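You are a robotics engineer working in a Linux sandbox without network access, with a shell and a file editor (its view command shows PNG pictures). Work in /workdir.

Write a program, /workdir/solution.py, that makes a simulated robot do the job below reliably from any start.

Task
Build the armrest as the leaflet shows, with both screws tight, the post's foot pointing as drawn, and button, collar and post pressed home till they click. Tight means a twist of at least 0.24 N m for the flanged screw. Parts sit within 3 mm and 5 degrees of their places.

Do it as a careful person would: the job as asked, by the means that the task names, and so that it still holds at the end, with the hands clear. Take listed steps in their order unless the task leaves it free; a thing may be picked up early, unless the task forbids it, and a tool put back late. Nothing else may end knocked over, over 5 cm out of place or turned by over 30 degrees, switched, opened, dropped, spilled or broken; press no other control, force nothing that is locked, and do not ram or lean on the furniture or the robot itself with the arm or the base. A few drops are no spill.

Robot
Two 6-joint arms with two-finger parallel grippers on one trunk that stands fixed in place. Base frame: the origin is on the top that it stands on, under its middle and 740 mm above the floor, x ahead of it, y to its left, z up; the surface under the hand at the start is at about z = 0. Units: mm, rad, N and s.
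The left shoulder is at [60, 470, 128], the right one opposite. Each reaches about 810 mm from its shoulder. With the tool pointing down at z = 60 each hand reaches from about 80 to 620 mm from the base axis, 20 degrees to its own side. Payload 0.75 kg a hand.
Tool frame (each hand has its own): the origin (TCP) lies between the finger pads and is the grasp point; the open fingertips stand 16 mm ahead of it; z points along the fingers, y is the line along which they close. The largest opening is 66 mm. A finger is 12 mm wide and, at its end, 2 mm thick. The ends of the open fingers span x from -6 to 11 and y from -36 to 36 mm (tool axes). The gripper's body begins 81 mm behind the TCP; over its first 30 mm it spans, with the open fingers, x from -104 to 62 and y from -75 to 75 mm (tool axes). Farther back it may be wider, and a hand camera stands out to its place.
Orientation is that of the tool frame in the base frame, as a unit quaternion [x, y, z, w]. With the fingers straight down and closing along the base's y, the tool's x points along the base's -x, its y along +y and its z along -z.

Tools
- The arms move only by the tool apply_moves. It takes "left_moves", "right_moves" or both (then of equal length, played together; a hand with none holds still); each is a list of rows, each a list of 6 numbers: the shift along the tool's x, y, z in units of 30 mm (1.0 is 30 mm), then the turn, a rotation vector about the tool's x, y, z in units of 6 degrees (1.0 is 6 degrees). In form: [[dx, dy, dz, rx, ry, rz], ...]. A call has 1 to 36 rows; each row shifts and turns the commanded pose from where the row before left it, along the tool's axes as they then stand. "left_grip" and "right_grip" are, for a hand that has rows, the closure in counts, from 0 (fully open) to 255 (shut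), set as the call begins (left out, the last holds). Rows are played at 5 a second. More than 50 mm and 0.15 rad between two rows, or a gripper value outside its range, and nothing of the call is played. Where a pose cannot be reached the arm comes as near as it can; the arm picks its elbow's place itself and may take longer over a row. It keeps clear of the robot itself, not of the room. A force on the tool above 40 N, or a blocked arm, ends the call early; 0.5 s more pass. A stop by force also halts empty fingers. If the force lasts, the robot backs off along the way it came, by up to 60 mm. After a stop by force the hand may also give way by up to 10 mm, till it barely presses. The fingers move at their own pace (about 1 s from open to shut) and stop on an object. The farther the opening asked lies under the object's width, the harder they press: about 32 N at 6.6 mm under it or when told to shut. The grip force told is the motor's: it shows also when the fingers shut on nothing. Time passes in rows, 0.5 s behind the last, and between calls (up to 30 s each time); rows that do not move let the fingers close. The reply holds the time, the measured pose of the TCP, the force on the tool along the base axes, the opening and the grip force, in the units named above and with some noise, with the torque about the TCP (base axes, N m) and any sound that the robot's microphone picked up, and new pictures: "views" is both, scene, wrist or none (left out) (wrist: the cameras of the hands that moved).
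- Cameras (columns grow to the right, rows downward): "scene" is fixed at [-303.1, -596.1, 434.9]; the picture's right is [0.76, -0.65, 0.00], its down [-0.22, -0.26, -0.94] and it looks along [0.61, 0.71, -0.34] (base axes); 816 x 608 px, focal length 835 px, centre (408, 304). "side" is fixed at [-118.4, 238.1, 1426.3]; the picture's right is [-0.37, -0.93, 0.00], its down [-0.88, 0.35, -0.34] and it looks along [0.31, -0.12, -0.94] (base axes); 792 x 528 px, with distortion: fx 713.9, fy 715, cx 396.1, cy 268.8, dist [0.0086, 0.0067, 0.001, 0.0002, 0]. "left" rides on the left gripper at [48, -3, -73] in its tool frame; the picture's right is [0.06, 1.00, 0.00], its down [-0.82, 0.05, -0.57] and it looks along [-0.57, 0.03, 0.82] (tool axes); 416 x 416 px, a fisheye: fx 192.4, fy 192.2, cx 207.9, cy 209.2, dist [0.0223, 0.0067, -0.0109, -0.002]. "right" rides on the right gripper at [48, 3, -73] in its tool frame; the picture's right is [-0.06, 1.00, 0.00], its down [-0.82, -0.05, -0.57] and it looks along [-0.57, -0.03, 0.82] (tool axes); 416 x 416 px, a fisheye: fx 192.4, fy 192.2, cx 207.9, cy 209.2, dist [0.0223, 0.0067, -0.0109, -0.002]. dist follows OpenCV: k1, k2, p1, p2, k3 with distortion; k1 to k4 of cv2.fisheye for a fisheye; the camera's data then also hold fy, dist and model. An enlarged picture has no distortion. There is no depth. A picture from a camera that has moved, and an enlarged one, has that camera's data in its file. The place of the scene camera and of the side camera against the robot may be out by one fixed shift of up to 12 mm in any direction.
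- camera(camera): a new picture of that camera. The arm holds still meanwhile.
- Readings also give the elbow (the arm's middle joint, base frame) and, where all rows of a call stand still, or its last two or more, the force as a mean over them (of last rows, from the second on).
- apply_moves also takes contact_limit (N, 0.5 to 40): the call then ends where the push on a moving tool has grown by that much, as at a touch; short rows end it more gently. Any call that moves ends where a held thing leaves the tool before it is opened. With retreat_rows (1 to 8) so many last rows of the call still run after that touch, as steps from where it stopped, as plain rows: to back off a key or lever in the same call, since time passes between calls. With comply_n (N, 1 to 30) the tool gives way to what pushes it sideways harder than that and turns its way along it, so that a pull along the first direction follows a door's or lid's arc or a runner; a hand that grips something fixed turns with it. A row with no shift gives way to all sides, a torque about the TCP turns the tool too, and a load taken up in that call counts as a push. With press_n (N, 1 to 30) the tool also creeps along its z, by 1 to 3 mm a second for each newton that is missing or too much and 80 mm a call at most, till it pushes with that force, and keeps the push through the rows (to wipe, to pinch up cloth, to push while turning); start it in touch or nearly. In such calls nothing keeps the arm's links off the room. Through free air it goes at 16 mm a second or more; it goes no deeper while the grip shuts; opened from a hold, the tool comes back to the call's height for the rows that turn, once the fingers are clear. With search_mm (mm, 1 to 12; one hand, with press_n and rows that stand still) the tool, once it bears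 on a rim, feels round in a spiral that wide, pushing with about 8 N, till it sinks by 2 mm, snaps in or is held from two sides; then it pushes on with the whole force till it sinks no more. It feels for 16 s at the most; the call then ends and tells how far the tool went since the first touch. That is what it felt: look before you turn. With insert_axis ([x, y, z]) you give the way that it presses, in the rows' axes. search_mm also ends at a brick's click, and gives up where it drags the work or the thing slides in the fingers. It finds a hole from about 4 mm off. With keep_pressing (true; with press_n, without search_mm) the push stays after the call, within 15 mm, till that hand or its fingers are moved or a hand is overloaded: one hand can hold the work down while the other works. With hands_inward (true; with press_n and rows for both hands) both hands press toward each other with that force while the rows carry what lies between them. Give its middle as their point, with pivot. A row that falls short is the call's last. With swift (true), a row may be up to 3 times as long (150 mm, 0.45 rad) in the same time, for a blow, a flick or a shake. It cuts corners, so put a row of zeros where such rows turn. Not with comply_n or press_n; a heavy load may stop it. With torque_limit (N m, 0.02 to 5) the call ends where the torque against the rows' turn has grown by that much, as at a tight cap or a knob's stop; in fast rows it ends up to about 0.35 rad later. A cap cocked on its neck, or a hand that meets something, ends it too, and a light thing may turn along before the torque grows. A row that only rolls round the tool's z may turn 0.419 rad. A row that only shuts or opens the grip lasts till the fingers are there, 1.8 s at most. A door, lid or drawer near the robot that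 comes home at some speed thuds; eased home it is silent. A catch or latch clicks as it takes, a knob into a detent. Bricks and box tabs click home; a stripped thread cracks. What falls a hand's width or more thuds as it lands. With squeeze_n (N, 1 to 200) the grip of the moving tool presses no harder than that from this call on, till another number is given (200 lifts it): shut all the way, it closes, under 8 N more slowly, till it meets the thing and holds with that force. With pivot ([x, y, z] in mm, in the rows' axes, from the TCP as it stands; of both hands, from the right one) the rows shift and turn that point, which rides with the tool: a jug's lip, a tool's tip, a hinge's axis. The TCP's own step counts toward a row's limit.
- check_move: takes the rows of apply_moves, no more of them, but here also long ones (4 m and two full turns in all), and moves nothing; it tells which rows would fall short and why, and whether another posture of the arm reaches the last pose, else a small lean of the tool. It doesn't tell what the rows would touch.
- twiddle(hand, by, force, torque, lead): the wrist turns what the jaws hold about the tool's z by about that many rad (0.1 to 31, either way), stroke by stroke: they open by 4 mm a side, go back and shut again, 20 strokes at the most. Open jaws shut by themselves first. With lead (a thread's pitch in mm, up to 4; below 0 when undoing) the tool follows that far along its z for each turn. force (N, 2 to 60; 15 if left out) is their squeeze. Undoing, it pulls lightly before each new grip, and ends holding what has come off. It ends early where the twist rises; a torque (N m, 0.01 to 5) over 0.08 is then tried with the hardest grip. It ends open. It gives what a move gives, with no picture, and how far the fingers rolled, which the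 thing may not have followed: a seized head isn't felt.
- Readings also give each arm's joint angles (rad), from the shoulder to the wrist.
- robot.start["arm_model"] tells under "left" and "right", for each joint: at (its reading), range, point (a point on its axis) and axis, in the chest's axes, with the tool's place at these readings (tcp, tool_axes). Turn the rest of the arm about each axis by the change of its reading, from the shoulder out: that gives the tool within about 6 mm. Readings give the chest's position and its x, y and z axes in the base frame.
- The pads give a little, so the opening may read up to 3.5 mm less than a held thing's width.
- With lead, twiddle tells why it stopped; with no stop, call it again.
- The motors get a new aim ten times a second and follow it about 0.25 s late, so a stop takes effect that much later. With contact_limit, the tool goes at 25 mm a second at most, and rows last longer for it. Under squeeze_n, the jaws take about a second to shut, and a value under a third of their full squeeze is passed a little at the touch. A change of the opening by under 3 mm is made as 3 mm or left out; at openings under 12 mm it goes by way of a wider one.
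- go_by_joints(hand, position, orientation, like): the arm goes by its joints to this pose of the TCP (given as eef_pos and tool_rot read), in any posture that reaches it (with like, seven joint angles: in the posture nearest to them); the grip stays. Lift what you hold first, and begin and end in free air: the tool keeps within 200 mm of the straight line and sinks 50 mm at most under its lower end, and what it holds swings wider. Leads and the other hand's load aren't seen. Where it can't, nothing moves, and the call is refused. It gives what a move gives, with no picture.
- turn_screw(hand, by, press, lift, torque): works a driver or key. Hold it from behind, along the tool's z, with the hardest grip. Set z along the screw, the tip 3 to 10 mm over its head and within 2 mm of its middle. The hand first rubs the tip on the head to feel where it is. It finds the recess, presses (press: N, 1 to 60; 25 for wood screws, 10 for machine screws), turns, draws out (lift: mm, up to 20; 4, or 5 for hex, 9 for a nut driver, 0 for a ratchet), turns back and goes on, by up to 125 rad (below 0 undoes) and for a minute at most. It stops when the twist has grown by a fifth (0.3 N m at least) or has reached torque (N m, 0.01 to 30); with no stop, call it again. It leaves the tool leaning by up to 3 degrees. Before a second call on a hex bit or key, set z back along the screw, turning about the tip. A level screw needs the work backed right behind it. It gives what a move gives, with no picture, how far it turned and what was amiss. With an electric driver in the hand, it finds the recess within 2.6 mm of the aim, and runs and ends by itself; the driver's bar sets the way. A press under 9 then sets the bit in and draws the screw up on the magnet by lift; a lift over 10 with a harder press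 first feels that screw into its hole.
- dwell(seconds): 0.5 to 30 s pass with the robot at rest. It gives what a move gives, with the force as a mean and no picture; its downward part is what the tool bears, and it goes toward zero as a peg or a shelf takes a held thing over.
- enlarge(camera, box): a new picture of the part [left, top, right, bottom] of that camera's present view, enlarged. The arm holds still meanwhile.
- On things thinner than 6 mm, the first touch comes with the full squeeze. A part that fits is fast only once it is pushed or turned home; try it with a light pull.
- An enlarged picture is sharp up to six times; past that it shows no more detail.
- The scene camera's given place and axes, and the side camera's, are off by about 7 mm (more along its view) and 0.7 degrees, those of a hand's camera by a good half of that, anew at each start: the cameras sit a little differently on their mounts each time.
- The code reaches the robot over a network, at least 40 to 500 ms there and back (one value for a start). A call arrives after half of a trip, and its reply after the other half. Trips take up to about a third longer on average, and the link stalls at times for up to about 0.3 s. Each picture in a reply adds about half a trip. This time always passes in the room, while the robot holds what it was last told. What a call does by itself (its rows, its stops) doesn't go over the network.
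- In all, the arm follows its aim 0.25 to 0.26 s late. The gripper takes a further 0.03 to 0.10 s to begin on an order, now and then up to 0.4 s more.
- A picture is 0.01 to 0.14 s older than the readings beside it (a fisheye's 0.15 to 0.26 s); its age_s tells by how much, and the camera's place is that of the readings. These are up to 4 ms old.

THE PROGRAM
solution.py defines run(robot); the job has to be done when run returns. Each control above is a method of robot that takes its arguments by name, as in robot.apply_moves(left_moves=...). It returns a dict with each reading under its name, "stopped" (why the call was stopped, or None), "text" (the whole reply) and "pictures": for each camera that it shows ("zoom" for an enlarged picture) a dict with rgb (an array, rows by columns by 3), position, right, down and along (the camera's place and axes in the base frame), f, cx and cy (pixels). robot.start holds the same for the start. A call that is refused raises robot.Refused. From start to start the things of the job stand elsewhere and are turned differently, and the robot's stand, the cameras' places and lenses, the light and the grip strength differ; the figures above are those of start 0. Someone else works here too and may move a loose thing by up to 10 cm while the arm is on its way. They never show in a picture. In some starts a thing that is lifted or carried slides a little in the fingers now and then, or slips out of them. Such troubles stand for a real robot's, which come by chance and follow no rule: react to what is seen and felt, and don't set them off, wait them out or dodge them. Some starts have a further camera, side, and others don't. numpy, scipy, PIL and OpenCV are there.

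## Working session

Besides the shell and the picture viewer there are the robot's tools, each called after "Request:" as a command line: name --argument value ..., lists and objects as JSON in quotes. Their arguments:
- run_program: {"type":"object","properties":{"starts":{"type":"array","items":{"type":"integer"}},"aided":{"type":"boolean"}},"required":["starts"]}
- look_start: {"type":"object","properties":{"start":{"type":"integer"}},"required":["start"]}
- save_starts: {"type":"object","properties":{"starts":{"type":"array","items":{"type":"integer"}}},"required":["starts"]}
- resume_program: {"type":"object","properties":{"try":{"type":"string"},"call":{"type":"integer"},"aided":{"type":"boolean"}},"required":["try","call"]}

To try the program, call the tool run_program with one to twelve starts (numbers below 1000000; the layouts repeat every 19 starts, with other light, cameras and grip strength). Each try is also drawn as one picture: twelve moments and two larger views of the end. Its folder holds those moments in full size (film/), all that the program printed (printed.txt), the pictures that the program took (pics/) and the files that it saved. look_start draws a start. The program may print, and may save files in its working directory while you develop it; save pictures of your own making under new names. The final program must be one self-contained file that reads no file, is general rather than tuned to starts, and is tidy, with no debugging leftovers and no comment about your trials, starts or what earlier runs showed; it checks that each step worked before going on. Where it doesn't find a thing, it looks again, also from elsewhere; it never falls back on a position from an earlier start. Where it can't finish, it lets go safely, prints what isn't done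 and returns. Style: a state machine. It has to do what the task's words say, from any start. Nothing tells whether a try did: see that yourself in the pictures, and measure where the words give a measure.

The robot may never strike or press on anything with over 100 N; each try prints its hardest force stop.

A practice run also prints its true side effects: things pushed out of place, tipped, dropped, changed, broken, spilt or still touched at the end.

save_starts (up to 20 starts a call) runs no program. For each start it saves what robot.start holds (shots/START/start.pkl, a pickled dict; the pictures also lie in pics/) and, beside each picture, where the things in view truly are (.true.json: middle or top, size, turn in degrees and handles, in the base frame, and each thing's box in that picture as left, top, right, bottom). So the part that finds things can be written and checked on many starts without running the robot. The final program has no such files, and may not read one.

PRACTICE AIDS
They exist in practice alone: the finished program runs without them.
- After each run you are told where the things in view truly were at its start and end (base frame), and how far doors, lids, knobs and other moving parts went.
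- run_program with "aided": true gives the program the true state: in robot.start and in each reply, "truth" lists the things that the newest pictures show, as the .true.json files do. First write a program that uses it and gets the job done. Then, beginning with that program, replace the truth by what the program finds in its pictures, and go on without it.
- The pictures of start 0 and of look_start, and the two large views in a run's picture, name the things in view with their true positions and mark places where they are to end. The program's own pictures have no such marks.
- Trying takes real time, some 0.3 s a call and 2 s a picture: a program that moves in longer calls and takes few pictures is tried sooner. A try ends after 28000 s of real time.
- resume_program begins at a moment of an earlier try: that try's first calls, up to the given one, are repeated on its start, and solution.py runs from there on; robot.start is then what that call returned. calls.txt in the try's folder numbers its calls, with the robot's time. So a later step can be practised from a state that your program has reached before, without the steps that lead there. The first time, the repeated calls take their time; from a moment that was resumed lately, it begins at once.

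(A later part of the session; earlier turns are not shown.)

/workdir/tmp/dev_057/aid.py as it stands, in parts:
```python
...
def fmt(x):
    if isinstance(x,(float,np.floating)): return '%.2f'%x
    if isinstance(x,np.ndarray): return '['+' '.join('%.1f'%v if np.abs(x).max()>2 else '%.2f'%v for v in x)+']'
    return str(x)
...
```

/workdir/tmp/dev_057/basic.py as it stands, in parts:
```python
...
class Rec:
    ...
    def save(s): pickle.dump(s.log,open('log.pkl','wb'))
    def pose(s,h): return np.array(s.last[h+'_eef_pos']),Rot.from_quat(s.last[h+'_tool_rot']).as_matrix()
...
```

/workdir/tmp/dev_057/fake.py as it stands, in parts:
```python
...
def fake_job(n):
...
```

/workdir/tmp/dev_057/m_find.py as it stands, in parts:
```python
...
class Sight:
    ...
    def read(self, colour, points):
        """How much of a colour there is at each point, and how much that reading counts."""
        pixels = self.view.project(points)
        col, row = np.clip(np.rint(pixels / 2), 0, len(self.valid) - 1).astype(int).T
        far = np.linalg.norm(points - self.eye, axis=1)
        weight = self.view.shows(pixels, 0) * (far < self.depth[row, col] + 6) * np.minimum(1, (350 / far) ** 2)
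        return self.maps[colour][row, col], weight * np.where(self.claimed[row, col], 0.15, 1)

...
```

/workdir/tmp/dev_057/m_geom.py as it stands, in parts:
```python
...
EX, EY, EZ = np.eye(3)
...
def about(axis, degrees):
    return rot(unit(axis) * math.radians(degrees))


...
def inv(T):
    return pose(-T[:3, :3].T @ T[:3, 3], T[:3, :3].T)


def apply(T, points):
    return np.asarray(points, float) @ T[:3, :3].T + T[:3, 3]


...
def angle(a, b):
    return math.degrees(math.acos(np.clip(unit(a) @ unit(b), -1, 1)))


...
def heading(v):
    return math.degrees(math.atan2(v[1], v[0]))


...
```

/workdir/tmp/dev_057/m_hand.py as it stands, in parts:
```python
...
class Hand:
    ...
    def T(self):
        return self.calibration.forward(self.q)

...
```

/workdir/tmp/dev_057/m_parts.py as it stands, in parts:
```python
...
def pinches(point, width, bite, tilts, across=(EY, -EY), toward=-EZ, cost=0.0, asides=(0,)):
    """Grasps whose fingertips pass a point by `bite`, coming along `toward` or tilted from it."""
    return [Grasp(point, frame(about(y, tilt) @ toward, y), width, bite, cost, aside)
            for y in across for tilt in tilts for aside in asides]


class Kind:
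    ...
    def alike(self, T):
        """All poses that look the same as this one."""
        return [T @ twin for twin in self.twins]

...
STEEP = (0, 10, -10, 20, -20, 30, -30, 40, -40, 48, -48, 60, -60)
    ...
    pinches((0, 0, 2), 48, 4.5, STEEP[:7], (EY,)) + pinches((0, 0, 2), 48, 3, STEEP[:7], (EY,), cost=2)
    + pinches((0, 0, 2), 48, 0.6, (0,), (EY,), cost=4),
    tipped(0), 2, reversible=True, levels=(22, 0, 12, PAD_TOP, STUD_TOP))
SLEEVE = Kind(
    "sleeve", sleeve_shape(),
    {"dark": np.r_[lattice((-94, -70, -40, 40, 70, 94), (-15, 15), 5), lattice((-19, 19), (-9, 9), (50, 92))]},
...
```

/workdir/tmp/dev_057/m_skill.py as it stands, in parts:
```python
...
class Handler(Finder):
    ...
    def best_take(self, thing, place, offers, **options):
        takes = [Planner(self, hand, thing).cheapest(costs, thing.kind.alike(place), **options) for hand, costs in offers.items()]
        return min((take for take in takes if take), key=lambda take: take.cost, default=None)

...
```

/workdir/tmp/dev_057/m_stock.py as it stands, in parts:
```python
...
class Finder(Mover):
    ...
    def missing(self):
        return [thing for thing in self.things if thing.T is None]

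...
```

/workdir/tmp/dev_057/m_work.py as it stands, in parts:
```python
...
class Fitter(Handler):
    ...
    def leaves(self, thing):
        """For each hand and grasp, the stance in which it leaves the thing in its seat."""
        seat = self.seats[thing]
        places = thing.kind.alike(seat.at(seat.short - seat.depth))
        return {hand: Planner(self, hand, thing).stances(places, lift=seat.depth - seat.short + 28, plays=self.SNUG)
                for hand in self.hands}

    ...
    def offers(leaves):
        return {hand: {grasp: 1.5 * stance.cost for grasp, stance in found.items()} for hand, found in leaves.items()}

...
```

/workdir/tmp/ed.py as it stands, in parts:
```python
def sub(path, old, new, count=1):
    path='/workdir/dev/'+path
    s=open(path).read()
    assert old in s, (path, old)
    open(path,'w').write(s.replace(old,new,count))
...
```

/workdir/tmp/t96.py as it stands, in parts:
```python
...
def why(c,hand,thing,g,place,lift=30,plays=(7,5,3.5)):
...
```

```bash
cd /workdir && cat tmp/t50.py tmp/t96.py tmp/t75.py tmp/t102.py; cat dev/m_work.py
```

```text
import sys; sys.path.insert(0,'/workdir/dev')
from fake import *
class Plan(Job):
    def note(s,*a): pass
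    def find_studs(s): pass
    def search(s,*a): pass
    def pick(s,thing,take): s.take=take; return True
    def shift(s,thing,p):
        p=p[1:]
        s.line+=f' <{thing.kind.name[:3]} {p[0].hand.side[0]}{tl(p[0])}/{tl(p[1])} z{p[0].grasp.point[2]:.0f} to {fmt(apply(p[1].place,thing.kind.middle)[:2].round())} tilt {angle(p[1].place[:3,2],EZ):.0f}>'
        thing.T=p[1].place; s.shifts=getattr(s,'shifts',0)+1
        if thing.kind is SCREW and 100>angle(thing.T[:3,2],EZ)>70: thing.T=pose(thing.middle*(1,1,0),about(EZ,heading(thing.T[:3,2])+90))@SCREW.rests[1]
    def mount(s,thing):
        t0=time.time(); leaves=s.leaves(thing); offers=s.offers(leaves)
        try:
            s.fetch(thing,offers); take=s.take
            lv=leaves[take.hand][take.grasp]; s.line+=f' {thing.kind.name[:3]}:{take.hand.side[0]}{tl(take)}/{tl(lv)}{"h"*(take.grasp.ledge>0)}({take.cost:.0f},w{max(st.hand.calibration.loads(q)[1,0] for st in (take,lv) for q in (st.q,st.lifted))*100:.0f})'
        except Trouble as e: s.line+=f' {thing.kind.name[:3]}:NONE{[len(v) for v in leaves.values()]}@{fmt(thing.middle.round())}{fmt(thing.T[:3,2])}'
        if time.time()-t0>5: s.line+='[%.0fs]'%(time.time()-t0)
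        thing.T=s.seats[thing].T; thing.fixed=True
tl=lambda st:'%.0f'%angle(st.T[:3,2],-EZ)
def dry(c,name,driver=True):
    c.__class__=Plan; c.line=name
    if c.missing(): print(name,'missing',[t.kind.name for t in c.missing()]); return
    t0=time.time()
    try: c.do_arrange()
    except Trouble as e: c.line+=f' ARR:{e}'
    c.line+=' A[%.0fs]'%(time.time()-t0)
    for f in (c.do_plate,c.do_sleeve,c.do_insert): f()
    if driver:
        h=c.hands[1]; take=c.best_take(c.driver,c.driver.T,{h:dict.fromkeys(DRIVING,0)}); c.line+=' drv:'+('%.0f'%take.cost if take else 'NONE')
    for f in (c.do_spring,c.do_button,c.do_collar,c.do_post): f()
    print(c.line,flush=True)
if __name__=='__main__':
    for n in (range(int(sys.argv[1]),19,2) if len(sys.argv)==2 else map(int,sys.argv[2:])): dry(fake_job(n),f'{n:2d}')
import sys; sys.path.insert(0,'/workdir/dev'); sys.path.insert(0,'/workdir/tmp')
from t75 import *
def why(c,hand,thing,g,place,lift=30,plays=(7,5,3.5)):
    pl=Planner(c,hand,thing); T=place@g.tool
    if T[2, 2] > (0.1 if T[2, 3] > 50 else -0.5) or abs(T[2, 1]) > 0.52: return None
    J=[]
    for goal in (T, T @ pose(-Stance.BACK * EZ), shifted(T, lift * EZ)):
        q=pl.joints(goal,J[0] if J else None)
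        if q is None:
            q=hand.joints_for(goal,Planner.POSTURE,0.0)
            return 'joints %d %s'%(len(J),None if q is None else (q.round(2).tolist(),round(pl.stretch(q))))
        J.append(q)
    k=thing.kind
    load=max(hand.burden(q,k,inv(g.tool)) for q in J[::2])
    return 'lean %.0f load %.3f arm %.0f stretch %.0f'%(angle(T[:3,2],-EZ),load,pl.room.clearance(arm_balls(hand,J[0])),max(pl.stretch(q) for q in J))+' '+str([np.round(pl.elbow_room(T,min(66,round(g.width+2*p)),place,3.5),1).tolist() for p in plays])
if __name__=='__main__':
  for run,ck in (('055_start55',61),('055_start55',644),('055_start56',61)):
    c=load(run,ck); c.note=lambda *a:None; s=c.post
    print(run,fmt(c.jig[:3,3]),fmt(s.T[:3,3]),fmt(s.T[:3,2]),fmt(c.leaflet.T[:3,3]),heading(c.leaflet.T[:3,0]), fmt(np.degrees(c.hands[1].calibration.x[:9])))
    for h in c.hands:
        for g in s.kind.grasps:
            w=why(c,h,s,g,s.T)
            if w and 'None' not in w: print(h.side,g.point[2],round(angle(g.tool[:3,2],EZ)),w)
    with c.foreseen(s): L=c.leaves(s)
    for h in L: print(h.side,[(g.point[2],round(angle(g.tool[:3,2],EZ)),round(g.tool[0,2],1),round(st.cost,1)) for g,st in L[h].items()])
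import sys; sys.path.insert(0,'/workdir/dev')
from fl import *
def load(run,ck):
    c=pickle.load(open(f'/workdir/runs/{run}/ck_{ck}.pkl','rb'))
    c.jig_shape,c.wall_shape,c.jig_spots=jig_shape(),wall_shape(),jig_spots_shape()
    for t in c.things: t.kind=KINDS[t.kind.name]; t.__dict__.setdefault("daring",0)
    return c
if __name__=='__main__':
    c=load('050_start1',804); F=loadfits('050_start1/')
    r=[r for r in F if r['n']==837][-1]; c.post.T=r['fit'][0]
    h=c.hands[1]; c.hands[0].q=c.hands[0].joints_for(c.PARKED['left'],Planner.POSTURE)
    L=c.leaves(c.post); take=c.best_take(c.post,c.post.T,c.offers(L)); print(take.q.round(2).tolist(),take.cost)
    h.q=np.array([1.23, 1.0, 0.6, 0.12, 1.32, -0.35]); h.held=c.post; h.hold=inv(take.grasp.tool); h.aim=h.q+(0,-.064,-.015,0,0,0)
    path=Planner(c,h).route(L[h][take.grasp].lifted,20)
    def send(aims,**k):
        for a in aims[:12]: print((a-h.q).round(3).tolist(),fmt(h.calibration.forward(a)[:3,3]))
    h.send=send; h.glide(path,28); print([b.round(3).tolist() for b in h.band(h.q)])
"""Monte Carlo: small parts moved by up to 10 cm; can some hand take them?"""
import sys; sys.path.insert(0,'/workdir/dev')
from fake import *
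rng=np.random.default_rng(int(sys.argv[1])); t0=time.time(); tally=collections.Counter()
jobs={}
while time.time()-t0<float(sys.argv[2]):
    n=int(rng.integers(19))
    c=jobs.setdefault(n,None) or fake_job(n); jobs[n]=c; c.note=lambda *a:None
    if c.missing(): continue
    th=[c.screws[0],c.screws[1],c.screws[0],c.screws[1],c.spring,c.button,c.collar][rng.integers(7)]
    keep={t:t.T for t in c.things}; parts=list(c.seats)
    for p in parts[:parts.index(th)]: p.T=c.seats[p].T
    k=th.kind; r=int(rng.integers(2)) if k is SCREW else 0 if k is not SPRING else int(rng.integers(2))
    a=rng.uniform(0,360); spot=th.middle*(1,1,0)+rng.uniform(30,100)*about(EZ,a)@EX
    th.T=pose(spot,about(EZ,rng.uniform(0,360)))@k.rests[r]
    room=Planner(c,c.hands[0],th).room; cl=room.clearance(th.balls())
    if cl>4 and spot[0]>70:
        free={h:dict.fromkeys(k.grasps,0) for h in c.hands}
        take=c.best_take(th,th.T,free); st=''
        if not take:
            th.daring=2; take=c.best_take(th,th.T,free); th.daring=0; st='strained'
        tally[k.name,r,st,bool(take)]+=1
        if not take:
            loose=Room([(t.kind.shape,t.T) for t in c.things if t is not th and t in parts[parts.index(th):]+[c.driver]]).clearance(th.balls(),99)
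            print(n,k.name,r,fmt(spot[:2]),'jig',fmt((spot-c.jig[:3,3])[:2]),'axis %.0f'%heading(th.T[:3,2]),'clear %.0f loose %.0f'%(cl,loose),'dist',[round(math.dist(spot[:2],h.chain.shoulder[:2])) for h in c.hands],flush=True)
    for t,T in keep.items(): t.T=T
print(sorted(tally.items()))
from m_skill import *


# ---------------------------------------------------------------------------
# Fitting: setting a part into its place and pressing it home
# ---------------------------------------------------------------------------
class Seat:
    """Where a part goes, in the frame of the thing that takes it.

    Its underside meets that thing at height `mouth`, with `play` mm and `twist` degrees to spare, and
    is let go `short` of its place. `spots` (x, radius) are what to look at in lining it up.
    `landing` is the way to a flat beside a shallow mouth, on which the part can feel the mouth's height.
    A part that looks more than `slack` too high is not in."""

    def __init__(self, base, T, mouth, play, spots, twist=1.5, short=0.0, entry=8.0, landing=None, slack=3.0, snaps=False):
        self.base, self.local, self.play, self.spots = base, T, play, spots
        self.twist, self.short, self.landing, self.slack, self.snaps = twist, short, landing, slack, snaps
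        self.turns = itertools.cycle((20, 75, -30))     # of a hand that has another look at it
        self.depth = mouth - T[2, 3]
        self.entry = min(self.depth - short, entry)     # how far the part is lowered to see whether it goes in

    @property
    def T(self):
        return self.base.T @ self.local

    def at(self, height):
        """The part's pose with its underside at this height over the mouth."""
        return self.T @ pose((self.depth + height) * EZ)


class Fitter(Handler):
    LOOSE, SEATED = 44.4, 38.4      # heights of a screw's tip on the thread's start and when it is home

    def __init__(self, robot):
        super().__init__(robot)
        across, holes = about(EZ, -90), ((STUD, 34), (-STUD, 34))
        self.seats = {
            self.plate: Seat(self.pad, pose(PAD_TOP * EZ, across), STUD_TOP, 0.6, holes, twist=0.4, short=5.0),
            self.sleeve: Seat(self.pad, pose((PAD_TOP + 4) * EZ, across), STUD_TOP, 0.6, holes, twist=0.4),
            **{screw: Seat(self.pad, pose((0, y, self.LOOSE)), STUD_TOP, 0.6, ((0, 20),), short=1.5, landing=-12 * EX, slack=5)
               for screw, y in zip(self.screws, (-STUD, STUD))},
            self.spring: Seat(self.sleeve, pose((BOSS, 0, 9)), BOSS_TOP, 0.7, ((0, 26),), short=4.5, entry=10, slack=8),
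            self.button: Seat(self.sleeve, pose((BOSS, 0, 17.3)), BOSS_TOP, 0.6, ((0, 30),), slack=8, snaps=True),
            self.collar: Seat(self.sleeve, pose((0, 0, 88.5)), TOWER_TOP, 0.7, ((0, 52),), slack=8, snaps=True),
            self.post: Seat(self.collar, pose((0, 0, -80)), 17, 1.0, ((0, 52),), slack=8, snaps=True)}

    @contextlib.contextmanager
    def foreseen(self, thing):
        """The bench as it will be at this part's turn: earlier parts in their seats, later ones cleared away."""
        now, parts = {part: part.T for part in self.seats}, list(self.seats)
        for part in parts:
            if part is not thing:
                part.T = self.seats[part].T if parts.index(part) < parts.index(thing) else None
        try:
            yield
        finally:
            for part, T in now.items():
                part.T = T

    def keep_in_reach(self, thing):
        """Moves a part that could no longer be taken once the sleeve's tower stands beside it."""
        for _ in range(4):
            with self.foreseen(thing):
                offers, tower = self.offers(self.leaves(thing)), Thing(SLEEVE, self.sleeve.T)
                if thing.T is None or self.best_take(thing, thing.T, offers) or self.plan_shift(thing, thing.T, offers):
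                    return
            self.rearrange(thing, offers, tower)

    def leaves(self, thing):
        """For each hand and grasp, the stance in which it leaves the thing in its seat."""
        seat = self.seats[thing]
        places = thing.kind.alike(seat.at(seat.short - seat.depth))
        return {hand: Planner(self, hand, thing).stances(places, lift=seat.depth - seat.short + 28, plays=self.SNUG)
                for hand in self.hands}

    @staticmethod
    def offers(leaves):
        return {hand: {grasp: 1.5 * stance.cost for grasp, stance in found.items()} for hand, found in leaves.items()}

    def mount(self, thing):
        """Brings a part into its seat. One that is down but has not clicked is pressed on from above."""
        seat = self.seats[thing]
        if not thing.fixed and self.near_seat(thing):
            self.recheck(thing, seat)
        if not thing.fixed:
            self.set_in(thing, seat)
        if seat.snaps and not self.clicked():
            try:
                self.press_down(thing)
            finally:
                thing.fixed = self.clicked()
        if not thing.fixed:
            raise Trouble(f"the {thing.kind.name} did not click home")

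    def near_seat(self, thing):
        spot = thing.last if thing.T is None else thing.middle
        return spot is not None and math.dist(spot, apply(self.seats[thing].T, thing.kind.middle)) < 70

    def recheck(self, thing, seat):
        """Looks from a new side whether a part that was let go or lost near its seat is in it after all."""
        known, guess = thing.T, seat.T
        thing.T = guess
        hands = self.hands if apply(inv(self.pad.T), thing.middle)[1] > 20 else self.hands[::-1]
        with contextlib.suppress(Trouble):
            hand = self.glance(thing.middle, 150 + thing.kind.radius / 2, next(seat.turns), 24, hands)
            if hand:
                self.confirm(hand, thing, seat)
        if thing.T is None or thing.T is guess:
            thing.T = known

    def set_in(self, thing, seat):
        """Fetches a part, sets it into its seat and sees that it is there."""
        leaves = self.leaves(thing)
        hand = self.fetch(thing, self.offers(leaves))
        leave = leaves[hand][hand.source.grasp]
        self.note("leave", hand, angle(leave.T[:3, 2], -EZ), leave.cost, leave.opening)
        self.heard.clear()
        self.travel(hand, leave.lifted)
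        try:
            self.enter(hand, seat)
            self.slide(hand, seat)
            if seat.snaps:
                self.press(hand, hand.hold[:3, 3], 34, seat.T[2, 3] - 5)
        finally:
            thing.fixed = seat.snaps and self.clicked()
        self.release(hand, leave.opening)
        self.confirm(hand, thing, seat)

    def study(self, hand, seat, wide=False):
        """Sees the held part and its seat in the same pictures."""
        if not self.still_holds(hand):
            raise Trouble("the part slipped out of the fingers")
        above = (self.where(hand.held)[2, 3] - seat.at(0)[2, 3]) / 2
        spots = [(apply(seat.at(above + min(hand.held.kind.middle[2], 10)), (x, 0, 0)), radius + above) for x, radius in seat.spots]
        if wide:
            self.look(hand, (seat.at(0)[:3, 3], 120), *spots)
        else:
            hand.pause()
            for spot in spots:
                hand.picture(*spot)
        self.refit(hand, seat.base)
        if not self.measure_hold(hand):
            raise Trouble(f"the {hand.held.kind.name} does not sit in the fingers as it should")
        T = self.tool_for(hand, seat.at(seat.short - seat.depth))
        if Planner(self, hand).room.clearance(placed_balls(T, hand_balls(round(hand.opening)))) < -2:
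            raise Trouble(f"the {hand.held.kind.name} has shifted too far in the fingers")
        return self.tool_for(hand, seat.at(0)), hand.hold[:3, 3]

    def enter(self, hand, seat):
        """Lines the held part up and lowers it into the mouth of its seat."""
        T, point = self.study(hand, seat, wide=True)
        hand.move(hand.over(T, point, 6), 6)
        hand.settle(T, point, 2, 2, height=6, within=3, tries=3)
        T, point = self.study(hand, seat)
        mouth = seat.at(0)[2, 3]
        if seat.landing is not None:
            hand.move(hand.over(shifted(T, seat.landing), point, 5), 6)
            hand.lower(mouth - 6, point)
            self.feel_depth(hand, mouth)
            hand.rise(mouth + 4, point)
            T, point = self.tool_for(hand, seat.at(0)), hand.hold[:3, 3]
            hand.move(hand.over(T, point, 5), 6)
        for attempt in range(7):
            aside = about(EZ, 120 * attempt) @ EX * (attempt > 2)
            hand.settle(shifted(T, aside), point, seat.play, (1.2, 1.2, seat.twist), height=5, within=2.5)
            left = hand.lower(mouth - seat.entry, point)
            self.note("lowered", hand, left, hand.force, apply(hand.T, point) - seat.at(0)[:3, 3])
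            if left > seat.entry / 3 and math.dist(apply(hand.T, point)[:2], apply(T, point)[:2] + aside[:2]) < 1.35:
                hand.rub(point, 1.5)
                left = hand.lower(mouth - seat.entry, point)
                self.note("rubbed", hand, left, hand.force, apply(hand.T, point) - seat.at(0)[:3, 3])
            if left <= seat.entry / 3:
                return
            if not hand.felt:
                self.feel_depth(hand, mouth - 0.4)
            hand.rise(mouth + 3, hand.hold[:3, 3])
            T, point = self.study(hand, seat)
        raise Trouble(f"the {hand.held.kind.name} does not go in")

    def feel_depth(self, hand, height, most=4.0):
        """A touch at a known height tells how far along the camera's line of sight the held part is."""
        place = hand.T @ hand.hold
        sight = unit(place[:3, 3] - (hand.T @ hand.mount)[:3, 3])
        self.note("felt", hand, height - place[2, 3], hand.force)
        hand.hold = inv(hand.T) @ shifted(place, sight * np.clip(height - place[2, 3], -most, most) / min(sight[2], -0.5))
        hand.felt = True

    def slide(self, hand, seat):
        """Takes the held part straight down till it is at its seat or meets resistance."""
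        start = hand.T
        left = (start @ hand.hold)[2, 3] - seat.T[2, 3] - seat.short
        for travel in np.linspace(0, left, math.ceil(max(left - 1, 0) / 14) + 1)[1:]:
            if hand.force[2] < 12 and not (seat.snaps and self.clicked()):
                hand.move(shifted(start, -travel * EZ), 4, free=False)
                self.note("slid", hand, (hand.T @ hand.hold)[2, 3] - seat.T[2, 3], hand.force)

    def press(self, hand, point, most, floor):
        """Pushes a point of the tool down, harder and harder, till it clicks or the point passes the floor."""
        for force in np.minimum(np.arange(10, most + 20, 4), most):
            if not self.clicked() and apply(hand.T, point)[2] > floor:
                hand.push(point, force)
                self.note("pushed", hand, force, apply(hand.T, point), hand.force, hand.opening)
        hand.relax()

    def press_down(self, thing):
        """Presses on a part with both fingertips."""
        stance = self.best_take(thing, thing.T, {hand: dict.fromkeys(thing.kind.pushes, 0) for hand in self.hands}, plays=(0,))
        if stance is None:
            raise Trouble(f"no hand can press on the {thing.kind.name}")
        hand, top = stance.hand, apply(stance.T, TIP)
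        self.travel(hand, stance.backed, stance.opening)
        self.look(hand, (top, 45))
        self.refit(hand, thing)
        T = thing.kind.nearest(thing.T, stance.place) @ stance.grasp.tool
        hand.move(hand.over(T, TIP, 8), 6)
        hand.settle(T, TIP, 1, 2, height=6, within=3)
        hand.lower(top[2] - 9, TIP)
        self.press(hand, TIP, 33, top[2] - 10)
        hand.back_off(Stance.BACK)

    def clicked(self):
        return any(word in sound for sound in self.heard for word in ("snap", "click"))

    def dull(self, view, thing):
        """Whether a steel part fails to stand out against the dark sleeve, whose holes have much its outline."""
        if thing.kind.gleams is None:
            return False
        red = view.smooth[..., 0]
        light = sample(np.ascontiguousarray(red), view.project(apply(thing.T, thing.kind.gleams))[None])
        self.note("gleam", None, np.percentile(light, 70) / np.percentile(red, 40))
        return np.percentile(light, 70) < 1.5 * np.percentile(red, 40)

    def askew(self, hand, thing, seat):
        """The best fit of a part that leans in the mouth of its seat, or has come down beside it."""
        middle, starts = thing.middle, [shifted(thing.T, 5 * EZ)]
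        prior = spread(2.5, (9, 9, 2), offset=middle - thing.T[:3, 3])
        if thing.kind is SCREW:
            starts = [pose(middle, about(about(EZ, way) @ EX, 28)) @ pose(-middle) @ thing.T for way in range(0, 360, 45)]
        elif not seat.snaps and thing.kind.levels:
            starts, prior = [shifted(thing.T, seat.depth * EZ)], spread((8, 8, 4), (3, 3, 6))
        return max((self.match(hand, thing, start, prior) for start in starts), key=lambda fit: fit.share)

    def confirm(self, hand, thing, seat):
        """Sees, with the fingers off it, that a part is down in its seat."""
        kind = thing.kind
        thing.T = goal = kind.nearest(seat.T, thing.T)
        self.look(hand, (thing.middle, kind.radius + 14))
        if not thing.fixed:
            fits = [self.match(hand, thing, shifted(goal, height * EZ), spread((1.5, 1.5, 3), (2.5, 2.5, 1.5))) for height in (0, 5, 11)]
            fit = max(fits, key=lambda fit: fit.share - 0.01 * abs(fit.p[2] - goal[2, 3]))
            self.note("confirm", hand, thing, fit)
            if (seat.snaps or fit.share < 0.65) and not kind.ragged:
                other = self.askew(hand, thing, seat)
                self.note("askew", hand, thing, other)
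                fit = other if other.share > fit.share + (0.05 if seat.snaps else 0.15) else fit
            thing.T, off = fit.T, fit.p - goal[:3, 3]
            if fit.share < 0.5 or self.dull(hand.views[-1], thing):
                thing.lose()
                raise Trouble(f"the {kind.name} is not in its place")
            if off[2] > seat.slack or math.hypot(*off[:2]) > 6 or angle(fit.T[:3, 2], goal[:3, 2]) > 8:
                raise Trouble(f"the {kind.name} is not down in its place")
            if self.turned_round(hand, thing, 8):
                raise Trouble(f"the {kind.name} is the wrong way round")
        thing.T, thing.fixed = goal, True
        self.refit(hand, thing)
```

```bash
cd /workdir && ls runs/057_start59/pics | sed -n '30,70p' | tr '\n' ' '; sed -n 1,226p dev/m_shapes.py | grep -n "def jig_shape" -A32; grep -n "PAD_TOP\b.*=\|STUD_TOP.*=\|LEVELS.*=" dev/m_*.py | head
```

```text
029_left.png 030_zoom.json 030_zoom.png 034_left.json 034_left.png 035_zoom.json 035_zoom.png 040_right.json 040_right.png 041_zoom.json 041_zoom.png 045_right.json 045_right.png 046_zoom.json 046_zoom.png 050_right.json 050_right.png 051_zoom.json 051_zoom.png 055_right.json 055_right.png 056_zoom.json 056_zoom.png 060_right.json 060_right.png 061_zoom.json 061_zoom.png 066_left.json 066_left.png 067_zoom.json 067_zoom.png 071_left.json 071_left.png 072_zoom.json 072_zoom.png 077_right.json 077_right.png 078_zoom.json 078_zoom.png 079_zoom.json 079_zoom.png 37:def jig_shape():
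38-    shape = Shape(3.0)
39-    for board in BOARDS:
40-        add_board(shape, *board)
41-    for s in (1, -1):
42-        for t in (1, -1):
43-            shape.block(s * 50.3, t * 70, 12, 27.8, 6.6, 14.7, trim=2, weight=0.7)
44-        shape.block(0, s * 128.1, 12, 27.8, 24.8, 6.9, trim=2, weight=0.7)
45-    shape.solid(0, 0, 12, PAD_TOP, 42.5, 120)
46-    shape.block(*RACK, 12, RACK_TOP, 12, 62, trim=2, weight=0.7)
47-    for k, radius in ((1, 3.15), (0, 3.15), (-1, 6.05)):
48-        shape.ring(RACK[0], RACK[1] + k * RACK_PITCH, RACK_TOP, radius, out=-1)
49-    shape.block(*HOLDER, 12, HOLDER_TOP, 19.9, 29.9, trim=3, inset=0.8, weight=0.7)
50-    shape.solid(-10, 205, 0, 21.5, 90, 16)
51-    return shape
52-
53-
54-def jig_spots_shape():
55-    """What is not wood on the jig: the pad, its studs and the screws in the boards."""
56-    shape = Shape()
57-    shape.solid(0, 0, 12, PAD_TOP, 42.5, 120)
58-    for side in (1, -1):
59-        shape.drum(0, side * STUD, PAD_TOP, STUD_TOP, 6, weight=0)
60-    for x, y, a, b in BOARDS:
61-        for s, t in ((1, 1), (1, -1), (-1, 1), (-1, -1)):
62-            shape.drum(x + s * (a - 8), y + t * (b - 8), 11, 13, 3.3, weight=0)
63-    shape.solid(*HOLDER, 12, HOLDER_TOP, 11, 21)
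64-    return shape
65-
66-
67-def strap_shape(step, thickness, a, b):
68-    """A flat bar with a hole for each stud."""
69-    shape = Shape(step)
dev/m_parts.py:74:        drop = min((level - apply(flat, self.points)[:, 2].min() for level in LEVELS), key=abs)
dev/m_parts.py:121:    tipped(0, 96, -96), levels=(0, 12, 22, 42, STUD_TOP), key=boss_shape())
dev/m_shapes.py:8:STUD, STUD_TOP, PAD_TOP = 85.0, 50.0, 38.0
dev/m_shapes.py:12:LEVELS = (0.0, 11.8, RACK_TOP, 22.0, PAD_TOP, 42.0, STUD_TOP)
dev/m_shapes.py:30:        shape.drum(0, y, PAD_TOP, STUD_TOP - 1.5, 6.35, weight=0.5)
dev/m_shapes.py:31:        shape.ring(0, y, STUD_TOP - 1.5, 6.35, lean=1)
dev/m_shapes.py:32:        shape.ring(0, y, STUD_TOP, 4.3, out=-1, weight=0.5)
dev/m_shapes.py:33:        shape.ring(0, y, STUD_TOP - 0.9, 3.0, out=-1, weight=2)
dev/m_shapes.py:59:        shape.drum(0, side * STUD, PAD_TOP, STUD_TOP, 6, weight=0)
dev/m_work.py:38:            self.plate: Seat(self.pad, pose(PAD_TOP * EZ, across), STUD_TOP, 0.6, holes, twist=0.4, short=5.0),
```

```bash
cd /workdir && cat dev/fake.py; cat > tmp/t110.py <<'E'
import sys; sys.path.insert(0,'/workdir/dev'); sys.path.insert(0,'/workdir/tmp')
from fake import *
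from t96 import why
c=fake_job(2); c.note=lambda *a:None
print(fmt(c.jig[:3,3]))
s=c.plate; s.T=pose((409,97,38),about(EZ,-32))
for h in c.hands:
    for g in s.kind.grasps:
        for P in s.kind.alike(s.T):
            w=why(c,h,s,g,P)
            if w and 'None' not in w: print(h.side,round(angle(g.tool[:3,2],-EZ)),g.cost,w)
E
python tmp/t110.py; python - <<'E'
from PIL import Image
im=Image.open('/workdir/runs/057_start59/film/11_410s.png'); print(im.size)
im.crop((440,200,700,400)).resize((1040,800),Image.LANCZOS).save('/workdir/tmp/v.png')
E
```

```text
"""dry run of planning only"""
from aid import *
import json,glob
class FakeRobot:
    Refused=Exception
    def __init__(s,n):
        s.start=pickle.load(open(f'/workdir/shots/{n}/start.pkl','rb')); seen={}
        for f in glob.glob(f'/workdir/shots/{n}/pics/*.true.json'):
            for t in json.load(open(f))['things']: seen[(t['name'],tuple(t['centre']))]=t
        s.start['truth']=list(seen.values())
def fake_job(n):
    r=FakeRobot(n); c=Job(r); screws=list(c.screws)
    for t in r.start['truth']:
        p=vec(*t['centre']); R=about(EZ,t['yaw'])
        if t['name']=='leaflet': c.leaflet.T=pose((p[0],p[1],0),about(EZ,t['yaw']+90))@pose((-96.5,0,0))
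        elif t['name']=='cross screwdriver': c.driver.T=driver_pose(t)
        elif t['name']=='arm pad': c.jig=pose(p*(1,1,0)); c.pad.T=c.jig.copy()
        elif t['name']=='arm post':
            fs=[f for f in glob.glob('/workdir/tmp/big_*.pkl') if int(f.split('start')[-1][:-4])%19==n%19]
            if fs:
                M=pickle.load(open('/workdir/runs/'+fs[0].split('big_')[1][:-4]+'/survey.pkl','rb'))['M']
                c.post.T=inv(M)@dict(pickle.load(open(fs[0],'rb')))['post']
            else:
                R=about(EZ,304 if n==0 else t['yaw'])@about(EY,-88.5); c.post.T=pose(p-R@POST.middle,R)
        elif t['name'] in NAMES:
            kind=NAMES[t['name']]; th=screws.pop() if kind is SCREW else [x for x in c.things if x.kind is kind][0]
            rest=min(kind.rests,key=lambda T:abs(angle(T[:3,2],EZ)-t['tilt']))
            th.T=pose((p[0],p[1],min(LEVELS,key=lambda l:abs(l-t['foot_top_z'][0]))),R)@rest
    return c
[395.0 -15.0 0.0]
left 0 0.0 lean 0 load 0.742 arm 60 stretch 540 [[35.4, -5.8], [35.4, -7.2], [35.4, -7.1]]
left 0 0.0 lean 0 load 0.732 arm 60 stretch 534 [[35.4, -4.8], [35.4, -5.7], [35.4, -5.7]]
left 10 0.0 lean 10 load 0.785 arm 60 stretch 579 [[34.6, -6.1], [34.6, -7.7], [34.6, -7.6]]
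left 10 0.0 lean 10 load 0.691 arm 60 stretch 495 [[34.6, -5.3], [34.6, -6.4], [34.6, -6.3]]
left 10 0.0 lean 10 load 0.701 arm 60 stretch 502 [[34.6, -5.5], [34.6, -6.6], [34.6, -6.5]]
left 10 0.0 lean 10 load 0.774 arm 60 stretch 574 [[34.6, -5.2], [34.6, -6.2], [34.6, -6.2]]
left 20 0.0 lean 20 load 0.654 arm 60 stretch 460 [[34.0, -5.8], [34.0, -5.9], [34.0, -5.9]]
left 20 0.0 lean 20 load 0.663 arm 60 stretch 466 [[34.0, -5.0], [34.0, -6.0], [34.0, -5.9]]
left 30 0.0 lean 30 load 0.622 arm 60 stretch 425 [[33.5, -5.4], [33.5, -6.1], [33.5, -6.1]]
left 30 0.0 lean 30 load 0.630 arm 60 stretch 431 [[33.6, -5.4], [33.6, -5.4], [33.6, -5.4]]
left 0 2 lean 0 load 0.742 arm 60 stretch 540 [[36.9, -5.8], [36.9, -6.1], [36.9, -6.1]]
left 0 2 lean 0 load 0.731 arm 60 stretch 534 [[36.9, -5.0], [36.9, -5.7], [36.9, -5.7]]
left 10 2 lean 10 load 0.785 arm 60 stretch 580 [[36.1, -6.2], [36.1, -6.3], [36.1, -6.3]]
left 10 2 lean 10 load 0.690 arm 60 stretch 496 [[36.1, -5.3], [36.1, -5.9], [36.1, -5.9]]
left 10 2 lean 10 load 0.701 arm 60 stretch 502 [[36.1, -5.3], [36.1, -6.0], [36.1, -6.0]]
left 10 2 lean 10 load 0.774 arm 60 stretch 574 [[36.1, -5.4], [36.1, -6.0], [36.1, -6.0]]
left 20 2 lean 20 load 0.653 arm 60 stretch 460 [[35.4, -5.6], [35.4, -6.4], [35.4, -6.3]]
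left 20 2 lean 20 load 0.662 arm 60 stretch 466 [[35.4, -5.1], [35.4, -5.6], [35.4, -5.6]]
left 30 2 lean 30 load 0.620 arm 60 stretch 425 [[34.8, -6.0], [34.8, -6.9], [34.8, -6.9]]
left 30 2 lean 30 load 0.629 arm 60 stretch 431 [[34.9, -5.5], [34.9, -6.2], [34.9, -6.2]]
left 0 4 lean 0 load 0.742 arm 60 stretch 541 [[39.3, -5.6], [39.3, -6.4], [39.3, -6.3]]
left 0 4 lean 0 load 0.731 arm 60 stretch 535 [[39.3, -5.1], [39.3, -5.7], [39.3, -5.7]]
(640, 400)
```

View /workdir/tmp/v.png

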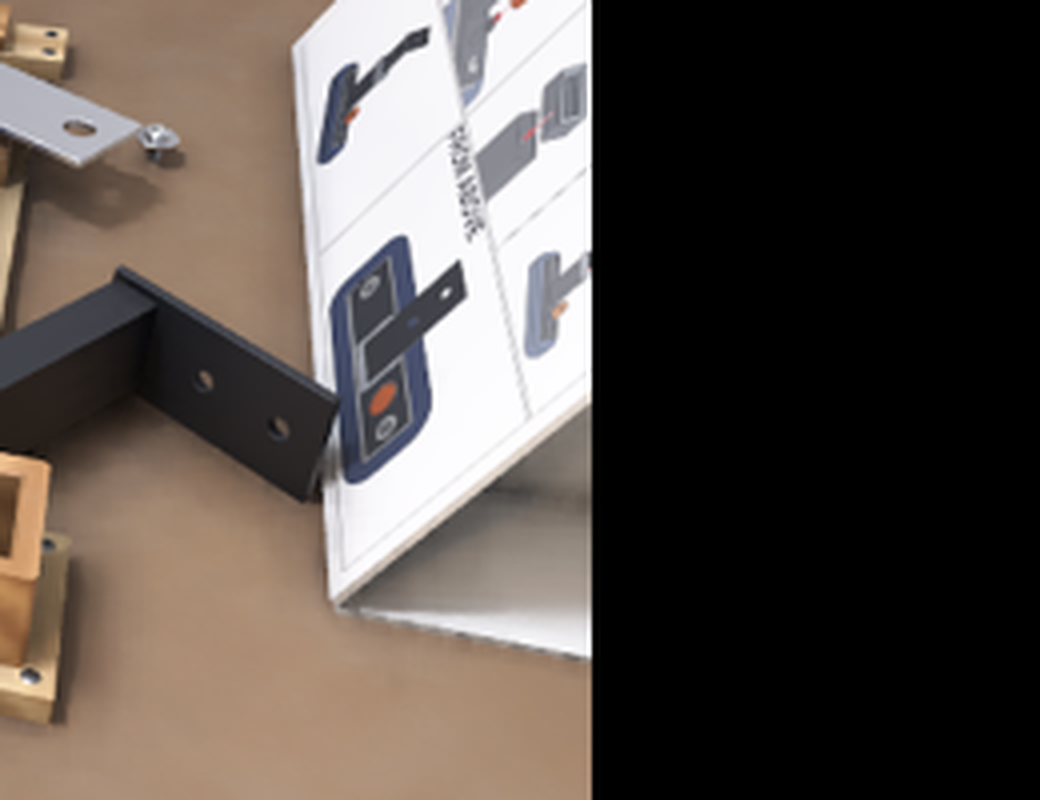

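```bash
cd /workdir && cat > tmp/e1.py <<'E'
from ed import *
sub('m_parts.py','''    + pinches((0, 0, 2), 48, 0.6, (0,), (EY,), cost=4),
''','''    + pinches((0, 0, 2), 48, 0.6, (0,), (EY,), cost=4)
    + [grasp for along in (9, -9, 16, -16, 23, -23) for bite in (3, 1)
       for grasp in pinches((along, 0, 2), 48, bite, STEEP[:5:2], (EY,), cost=8 + abs(along) / 2 - bite)],
''')
E
cd tmp && cat ed.py | head -20 && python e1.py && cat > t111.py <<'E'
"""Monte Carlo: plate lying flat on the pad, on studs, on rack or bench; can some hand take it?"""
import sys; sys.path.insert(0,'/workdir/dev')
from fake import *
rng=np.random.default_rng(int(sys.argv[1])); t0=time.time(); tally=collections.Counter(); jobs={}
while time.time()-t0<float(sys.argv[2]):
    n=int(rng.integers(19))
    c=jobs.setdefault(n,None) or fake_job(n); jobs[n]=c; c.note=lambda *a:None
    if c.missing(): continue
    th=c.plate; keep=th.T
    p=apply(c.jig,(rng.uniform(-40,40),rng.uniform(-30,118),38)); th.T=pose(p,about(EZ,rng.uniform(0,180)))
    loc=apply(inv(th.T),apply(c.jig,np.array([(0,85,40.),(0,-85,40.)])))
    if np.all((np.abs(loc[:,0])>108.5)|(np.abs(loc[:,1])>30.4)):
        L=c.leaves(th); off=c.offers(L)
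        take=c.best_take(th,th.T,off); st=''
        if not take:
            th.daring=2; take=c.best_take(th,th.T,off); th.daring=0; st='strained'
        tally[st,abs(take.grasp.point[0]) if take else None]+=1
        if not take: print(n,fmt(p-c.jig[:3,3]),heading(th.T[:3,0]),loc.round())
    th.T=keep
print(sorted(tally.items(),key=str))
E
python t111.py 1 60; cd .. && cat dev/m_screw.py
```

```text
def sub(path, old, new, count=1):
    path='/workdir/dev/'+path
    s=open(path).read()
    assert old in s, (path, old)
    open(path,'w').write(s.replace(old,new,count))
def cut(path,a,b,new):
    p='/workdir/dev/'+path; s=open(p).read(); i=s.index(a); j=s.index(b,i) if b else len(s)
    open(p,'w').write(s[:i]+new+s[j:])
[(('', np.float64(0.0)), 53), (('', np.float64(23.0)), 2), (('', np.float64(9.0)), 1), (('strained', np.float64(0.0)), 1), (('strained', np.float64(16.0)), 3), (('strained', np.float64(9.0)), 19)]
from m_work import *


# ---------------------------------------------------------------------------
# The screws: run down with the fingers, tightened with the screwdriver
# ---------------------------------------------------------------------------
class Screwer(Fitter):
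    NOSE = vec(0, 0, TIP[2])        # where the axis of the wrist's roll passes between the fingertips
    STROKE = 0.85                   # how far the wrist rolls to either side; the tower allows no more
    SPAN = 15.5                     # the opening at which both fingertips rest on a screw's flange
    TIGHT = 0.28                    # N m beyond the joints' friction, to be read twice or well passed once

    def __init__(self, robot):
        super().__init__(robot)
        self.squeeze = 26           # with this grip the handle slips before the thread is harmed
        self.tight = []
        self.idle = [0.2]           # torque readings while the screwdriver turned freely

    def run_down(self, screw):
        """Turns a screw by its head, stroke by stroke, till it sinks no more."""
        side = np.sign(apply(inv(self.pad.T), screw.middle)[1])
        hand = self.hands[int(side < 0)]
        axes = self.pad.T[:3, :3] @ about(EZ, -90 * side) @ DOWN

        def grasp():
            return pose(apply(screw.T, (0, 0, 13)) + TIP[2] * EZ, axes)

        above = Planner(self, hand).joints(shifted(grasp(), 22 * EZ))
        if above is None:
            raise Trouble("the screw is out of reach")
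        self.travel(hand, above, 32)
        self.look(hand, (screw.middle, 120), (screw.middle, 22))
        self.refit(hand, screw, 2.0)
        heights = []
        for _ in range(8):
            hand.move(hand.over(grasp(), self.NOSE, 5), 6, opening=self.SPAN)
            hand.settle(grasp(), self.NOSE, 0.5, (0.8, 0.8, 3), height=4, within=2)
            hand.lower(apply(grasp(), self.NOSE)[2] - 1, self.NOSE, 4)
            sound = self.strokes(hand, heights)
            if heights:
                screw.T[2, 3] = np.clip(heights[-1], self.SEATED, self.LOOSE)
            hand.pause(opening=32)
            hand.move(shifted(grasp(), 22 * EZ), 6, free=False)
            hand.take_aim()
            hand.pause()
            hand.picture(screw.middle, 22)
            if not self.refit(hand, screw, 2.0) and not sound and screw.T[2, 3] > self.LOOSE - 2:
                screw.fixed = False
                raise Trouble("the screw has tipped out of its stud")
            if self.bottomed(heights):
                break

    def bottomed(self, heights):
        """Whether a screw's heights, as the fingertips felt them on its flange, show that turning gains no more."""
        def gain(strokes):
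            return heights[-strokes - 1] - heights[-1] if len(heights) > strokes else math.inf

        return gain(10) < 0.6 or (gain(3) < 0.3 and heights[-1] < self.SEATED + 0.9)

    def strokes(self, hand, heights):
        """A few strokes with the fingertips resting on the flange, lifting them for the way back.

        Tells whether the fingers had the screw's head each time."""
        first, last = hand.aim[5] - self.STROKE, hand.aim[5] + self.STROKE
        centre, roll = apply(hand.T, self.NOSE), np.eye(6)[5]
        try:
            for count in range(9):
                up, down = hand.aim.copy(), hand.aim.copy()
                up[1] = hand.aim_for(hand.sunk(-4, TIP), -1)[1]
                down[1], down[5] = hand.aim_for(hand.sunk(10, TIP), 1)[1], first
                hand.send([hand.aim, up, up + (first - up[5]) * roll, down, down], opening=self.SPAN, free=False)
                height = apply(hand.T, self.NOSE)[2] - 13
                if np.linalg.norm((apply(hand.T, self.NOSE) - centre)[:2]) > 2.2:
                    return count > 0
                hand.send([down, down + (last - first) * roll], opening=0, free=False)
                self.note("stroke", hand, height, apply(hand.T, self.NOSE) - centre, hand.force, hand.torque[2], hand.opening)
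                if not 7 < hand.opening < 11.5:
                    return False
                heights.append(height)
                if self.bottomed(heights):
                    break
        except Stopped:
            hand.pause(opening=self.SPAN)
            return False
        return True

    def stand_driver(self, hand, tip, turn, near=None):
        """Joint angles that stand the held screwdriver on a point, turned by `turn`, and how far it then leans.

        The wrist lies on its side, so that its pitch joint does most of the turning."""
        chain, middle = hand.chain, heading(tip - hand.chain.shoulder)
        low, high = (chain.limits + np.outer((0.015, 0.1, 0, 0.1, 0.1, 0.1), (1, -1))).T
        low[2] = chain.crank + 0.2 + max(0, -hand.calibration.x[2])
        front = hand.hold[2, :3] * (1, 1, 0)

        def errors(q):
            driver = hand.calibration.forward(q) @ hand.hold
            twist = heading(turn_onto(driver[:3, 2], EZ) @ driver[:3, :3] @ front)
            return np.r_[(driver[:3, 3] - tip) / 0.1, driver[:2, 2] / 0.035, wrapped(math.radians(twist - middle - turn)) / 0.005,
                         (q[3] - math.pi / 2) / (0.01 + 0.2 * math.tanh(1.5 * q[4] ** 2))]

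        near = vec(math.radians(middle), 0.4, 1.4, math.pi / 2, turn / 45, math.pi / 2) if near is None else near
        q = optimize.least_squares(errors, np.clip(near, low + 1e-4, high - 1e-4), bounds=(low, high), ftol=1e-4, max_nfev=40).x
        driver = hand.calibration.forward(q) @ hand.hold
        return q, angle(driver[:3, 2], EZ) + 10 * np.linalg.norm(driver[:3, 3] - tip)

    def swing(self, hand, tip, turns):
        """Joint angles and leans of the screwdriver along these turns."""
        found = [(None, 0)]
        for turn in turns:
            found.append(self.stand_driver(hand, tip, turn, found[-1][0]))
        return zip(*found[1:])

    def righting(self, hand, tip, turns):
        """Joint angles of a swing that also pushes the screwdriver a little back to how it was taken."""
        grasp, plain = hand.source.grasp, np.array(next(self.swing(hand, tip, turns)))
        pinch, astray = apply(hand.hold, grasp.point), rotvec(turn_onto(hand.hold[:3, 2], grasp.tool[2, :3]))[1]
        hand.hold = pose(pinch, rot(np.clip(0.5 * astray, -0.04, 0.04) * EY)) @ pose(-pinch) @ hand.hold
        shares = np.clip(np.arange(len(turns))[:, None] / 8 - 0.75, 0, 1)
        return plain + shares * (np.array(next(self.swing(hand, tip, turns))) - plain)

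    def best_turns(self, hand, tip):
        """The turns of a clockwise swing that reaches the cross's next slot, with as little lean as can be."""
        turns, room = np.arange(85, -66, -5), Planner(self, hand).room
        leans = [lean + 99 * (room.clearance(np.r_[placed_balls(hand.calibration.forward(q), hand_balls(34)), arm_balls(hand, q)]) < 2)
                 for q, lean in zip(*self.swing(hand, tip, turns))]
        options = [(max(leans[first:first + count]) + 0.03 * abs(turns[first] - 55) + extra, first, count)
                   for count, extra in ((22, 0), (21, 4)) for first in range(len(turns) - count + 1)]
        cost, first, count = min(options)
        self.note("turns", hand, turns[first], turns[first + count - 1], cost)
        if cost > 25:
            raise Trouble("the screwdriver cannot be turned on this screw")
        return turns[first:first + count]

    def tighten(self, hand, screw):
        """Turns a screw with the held screwdriver, swing by swing, till it meets the full twist."""
        def head(height):
            return apply(screw.T, (0, 0, 16 + height))

        def start(height):
            q, lean = self.stand_driver(hand, head(height), turns[0])
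            if lean > 22:
                raise Trouble("the screwdriver has shifted too far in the fingers")
            return q

        turns, twists = self.best_turns(hand, head(0)), []
        self.travel(hand, start(25))
        hand.pause(opening=0, squeeze_n=self.squeeze)
        self.look(hand, (head(40), 120), (head(14), 30))
        hand.felt = True
        self.sight_tip(hand, screw)
        for _ in range(9):
            hand.glide([hand.sunk(-9, hand.hold[:3, 3], start(0))], 8)
            hand.pause()
            hand.picture(head(4), 22)
            self.sight_tip(hand, screw)
            hand.settle(hand.calibration.forward(start(0)), hand.hold[:3, 3], 0.8, 2.5, height=6, within=2.5)
            hand.lower(head(-8)[2], hand.hold[:3, 3])
            self.feel_depth(hand, head(-1.5)[2], 6)
            way_back = self.turn(hand, self.righting(hand, head(-1.5), turns), twists)
            if self.reached(twists):
                self.tight.append(screw)
            hand.relax()
            hand.rise(head(4)[2], hand.hold[:3, 3])
            hand.glide([hand.sunk(-11, hand.hold[:3, 3], q) for q in way_back], 26)
            if screw in self.tight:
                hand.glide([start(25)], 8, opening=0, squeeze_n=200)
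                return
            screw.T[2, 3] = max(self.SEATED, screw.T[2, 3] - 0.25)
        raise Trouble("the screw does not get tight")

    def reached(self, twists):
        return max(twists) > self.TIGHT + 0.08 or sum(twist > self.TIGHT for twist in twists) > 1

    def sight_tip(self, hand, screw):
        if not self.still_holds(hand):
            raise Trouble("the screwdriver slipped out of the fingers")
        if hand.opening < hand.source.grasp.width - 6.5:
            self.squeeze += 4
            raise Trouble("the screwdriver has rolled to the fingertips")
        self.refit(hand, screw)
        if not self.measure_hold(hand):
            raise Trouble("the screwdriver's tip is not to be seen")
        if angle(hand.hold[:3, 2], hand.source.grasp.tool[2, :3]) > 11:
            raise Trouble("the screwdriver has swung in the fingers")

    def turn(self, hand, path, twists):
        """One swing with the bit pressed into the recess, till the full twist is met or the handle rolls in the fingers.

        Adds what it reads to `twists`, and returns the way back."""
        point, ways, press, opening = hand.hold[:3, 3], [np.zeros(6)], 10.0, hand.opening
        for a, b in zip(path, path[1:]):
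            ways.append(np.clip(ways[-1] + 5 * (b - a) / hand.band(b)[1], -1, 1))
        for rows in np.array_split(np.arange(len(path)), 10):
            hand.send([hand.bearing(path[k], ways[k], point, press) for k in rows], free=False)
            self.note("turn", hand, rows[-1], apply(hand.T, point), hand.force, hand.torque, hand.opening)
            twists.append(hand.torque[2] - max(np.median(self.idle), 0.1))
            self.idle += [hand.torque[2]] * int(hand.torque[2] < 0.33)
            if self.reached(twists) or hand.opening < opening - 3.5:
                return path[rows[-1]::-1]
            press = np.clip(press + 0.5 * (10 - hand.force[2]), 2, 18)
        return path[::-1]
```

```bash
cd /workdir && cat > tmp/e1.py <<'E'
from ed import *
sub('m_parts.py','for bite in (3, 1)','for bite in (3, 0.6)')
E
cd tmp && python e1.py && python t111.py 1 40; cd .. && cat > tmp/lint.py <<'E'
import ast,sys,collections,re
src=open(sys.argv[1]).read(); tree=ast.parse(src)
loads=collections.Counter()
for n in ast.walk(tree):
    if isinstance(n,ast.Name) and isinstance(n.ctx,ast.Load): loads[n.id]+=1
    if isinstance(n,ast.Attribute) and isinstance(n.ctx,ast.Load): loads[n.attr]+=1
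for n in ast.walk(tree):
    if isinstance(n,(ast.FunctionDef,ast.ClassDef)) and not loads[n.name] and not n.name.startswith(('__','do_')): print('unused def',n.name,n.lineno)
    if isinstance(n,ast.Attribute) and isinstance(n.ctx,ast.Store) and not loads[n.attr]: print('unused attr',n.attr,n.lineno)
    if isinstance(n,ast.Name) and isinstance(n.ctx,ast.Store) and not loads[n.id] and n.id!='_': print('unused name',n.id,n.lineno)
    if isinstance(n,(ast.Import,ast.ImportFrom)):
        for a in n.names:
            if not loads[(a.asname or a.name).split('.')[0]]: print('unused import',a.name)
    if isinstance(n,ast.FunctionDef):
        used={m.id for m in ast.walk(n) if isinstance(m,ast.Name) and isinstance(m.ctx,ast.Load)}
        for m in ast.walk(n):
            if isinstance(m,ast.Name) and isinstance(m.ctx,ast.Store) and m.id not in used and m.id!='_': print('unused local',n.name,m.id,m.lineno)
        for a in n.args.args:
            if a.arg not in used and a.arg!='self': print('unused arg',n.name,a.arg,n.lineno)
# defaults never overridden
calls=collections.defaultdict(list)
for n in ast.walk(tree):
    if isinstance(n,ast.Call):
        name=n.func.id if isinstance(n.func,ast.Name) else n.func.attr if isinstance(n.func,ast.Attribute) else None
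        calls[name].append(n)
def check(f,name,method):
    args=[a.arg for a in f.args.args][int(method):]; k=len(f.args.defaults)
    for i,a in list(enumerate(args))[len(args)-k:] if k else []:
        if not any(len(c.args)>i or any(w.arg in (a,None) for w in c.keywords) or any(isinstance(x,ast.Starred) for x in c.args) for c in calls[name]): print('default never overridden',name,a,f.lineno)
for n in tree.body:
    if isinstance(n,ast.FunctionDef): check(n,n.name,False)
    if isinstance(n,ast.ClassDef):
        for f in n.body:
            if isinstance(f,ast.FunctionDef): check(f,n.name if f.name=='__init__' else f.name,not any(getattr(d,'id','')=='staticmethod' for d in f.decorator_list))
print('over 140:',sum(len(l)>140 for l in src.split('\n')),'over 120:',sum(len(l)>120 for l in src.split('\n')))
E
python build.py tmp/b.py && python tmp/lint.py tmp/b.py; cat dev/header.txt
```

```text
[(('', np.float64(0.0)), 42), (('', np.float64(16.0)), 2), (('', np.float64(23.0)), 12), (('', np.float64(9.0)), 5), (('strained', np.float64(9.0)), 2)]
3045 lines; longest 157
unused def on_plane 172
default never overridden seen_edges margin 325
default never overridden edge_steps count 348
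default never overridden scatter count 441
default never overridden search_shape axis 496
default never overridden search_shape limit 496
default never overridden pause rows 1103
default never overridden lower tries 1155
default never overridden mask_fingers grow 1223
over 140: 7 over 120: 72
"""Builds the armrest of the leaflet with a two-armed robot.

Things are found by colour and measured by fitting their edges in the hand cameras' pictures. The wooden
jig serves as the reference that corrects each arm's readings. `Job`, at the end, is the state machine.
"""
```

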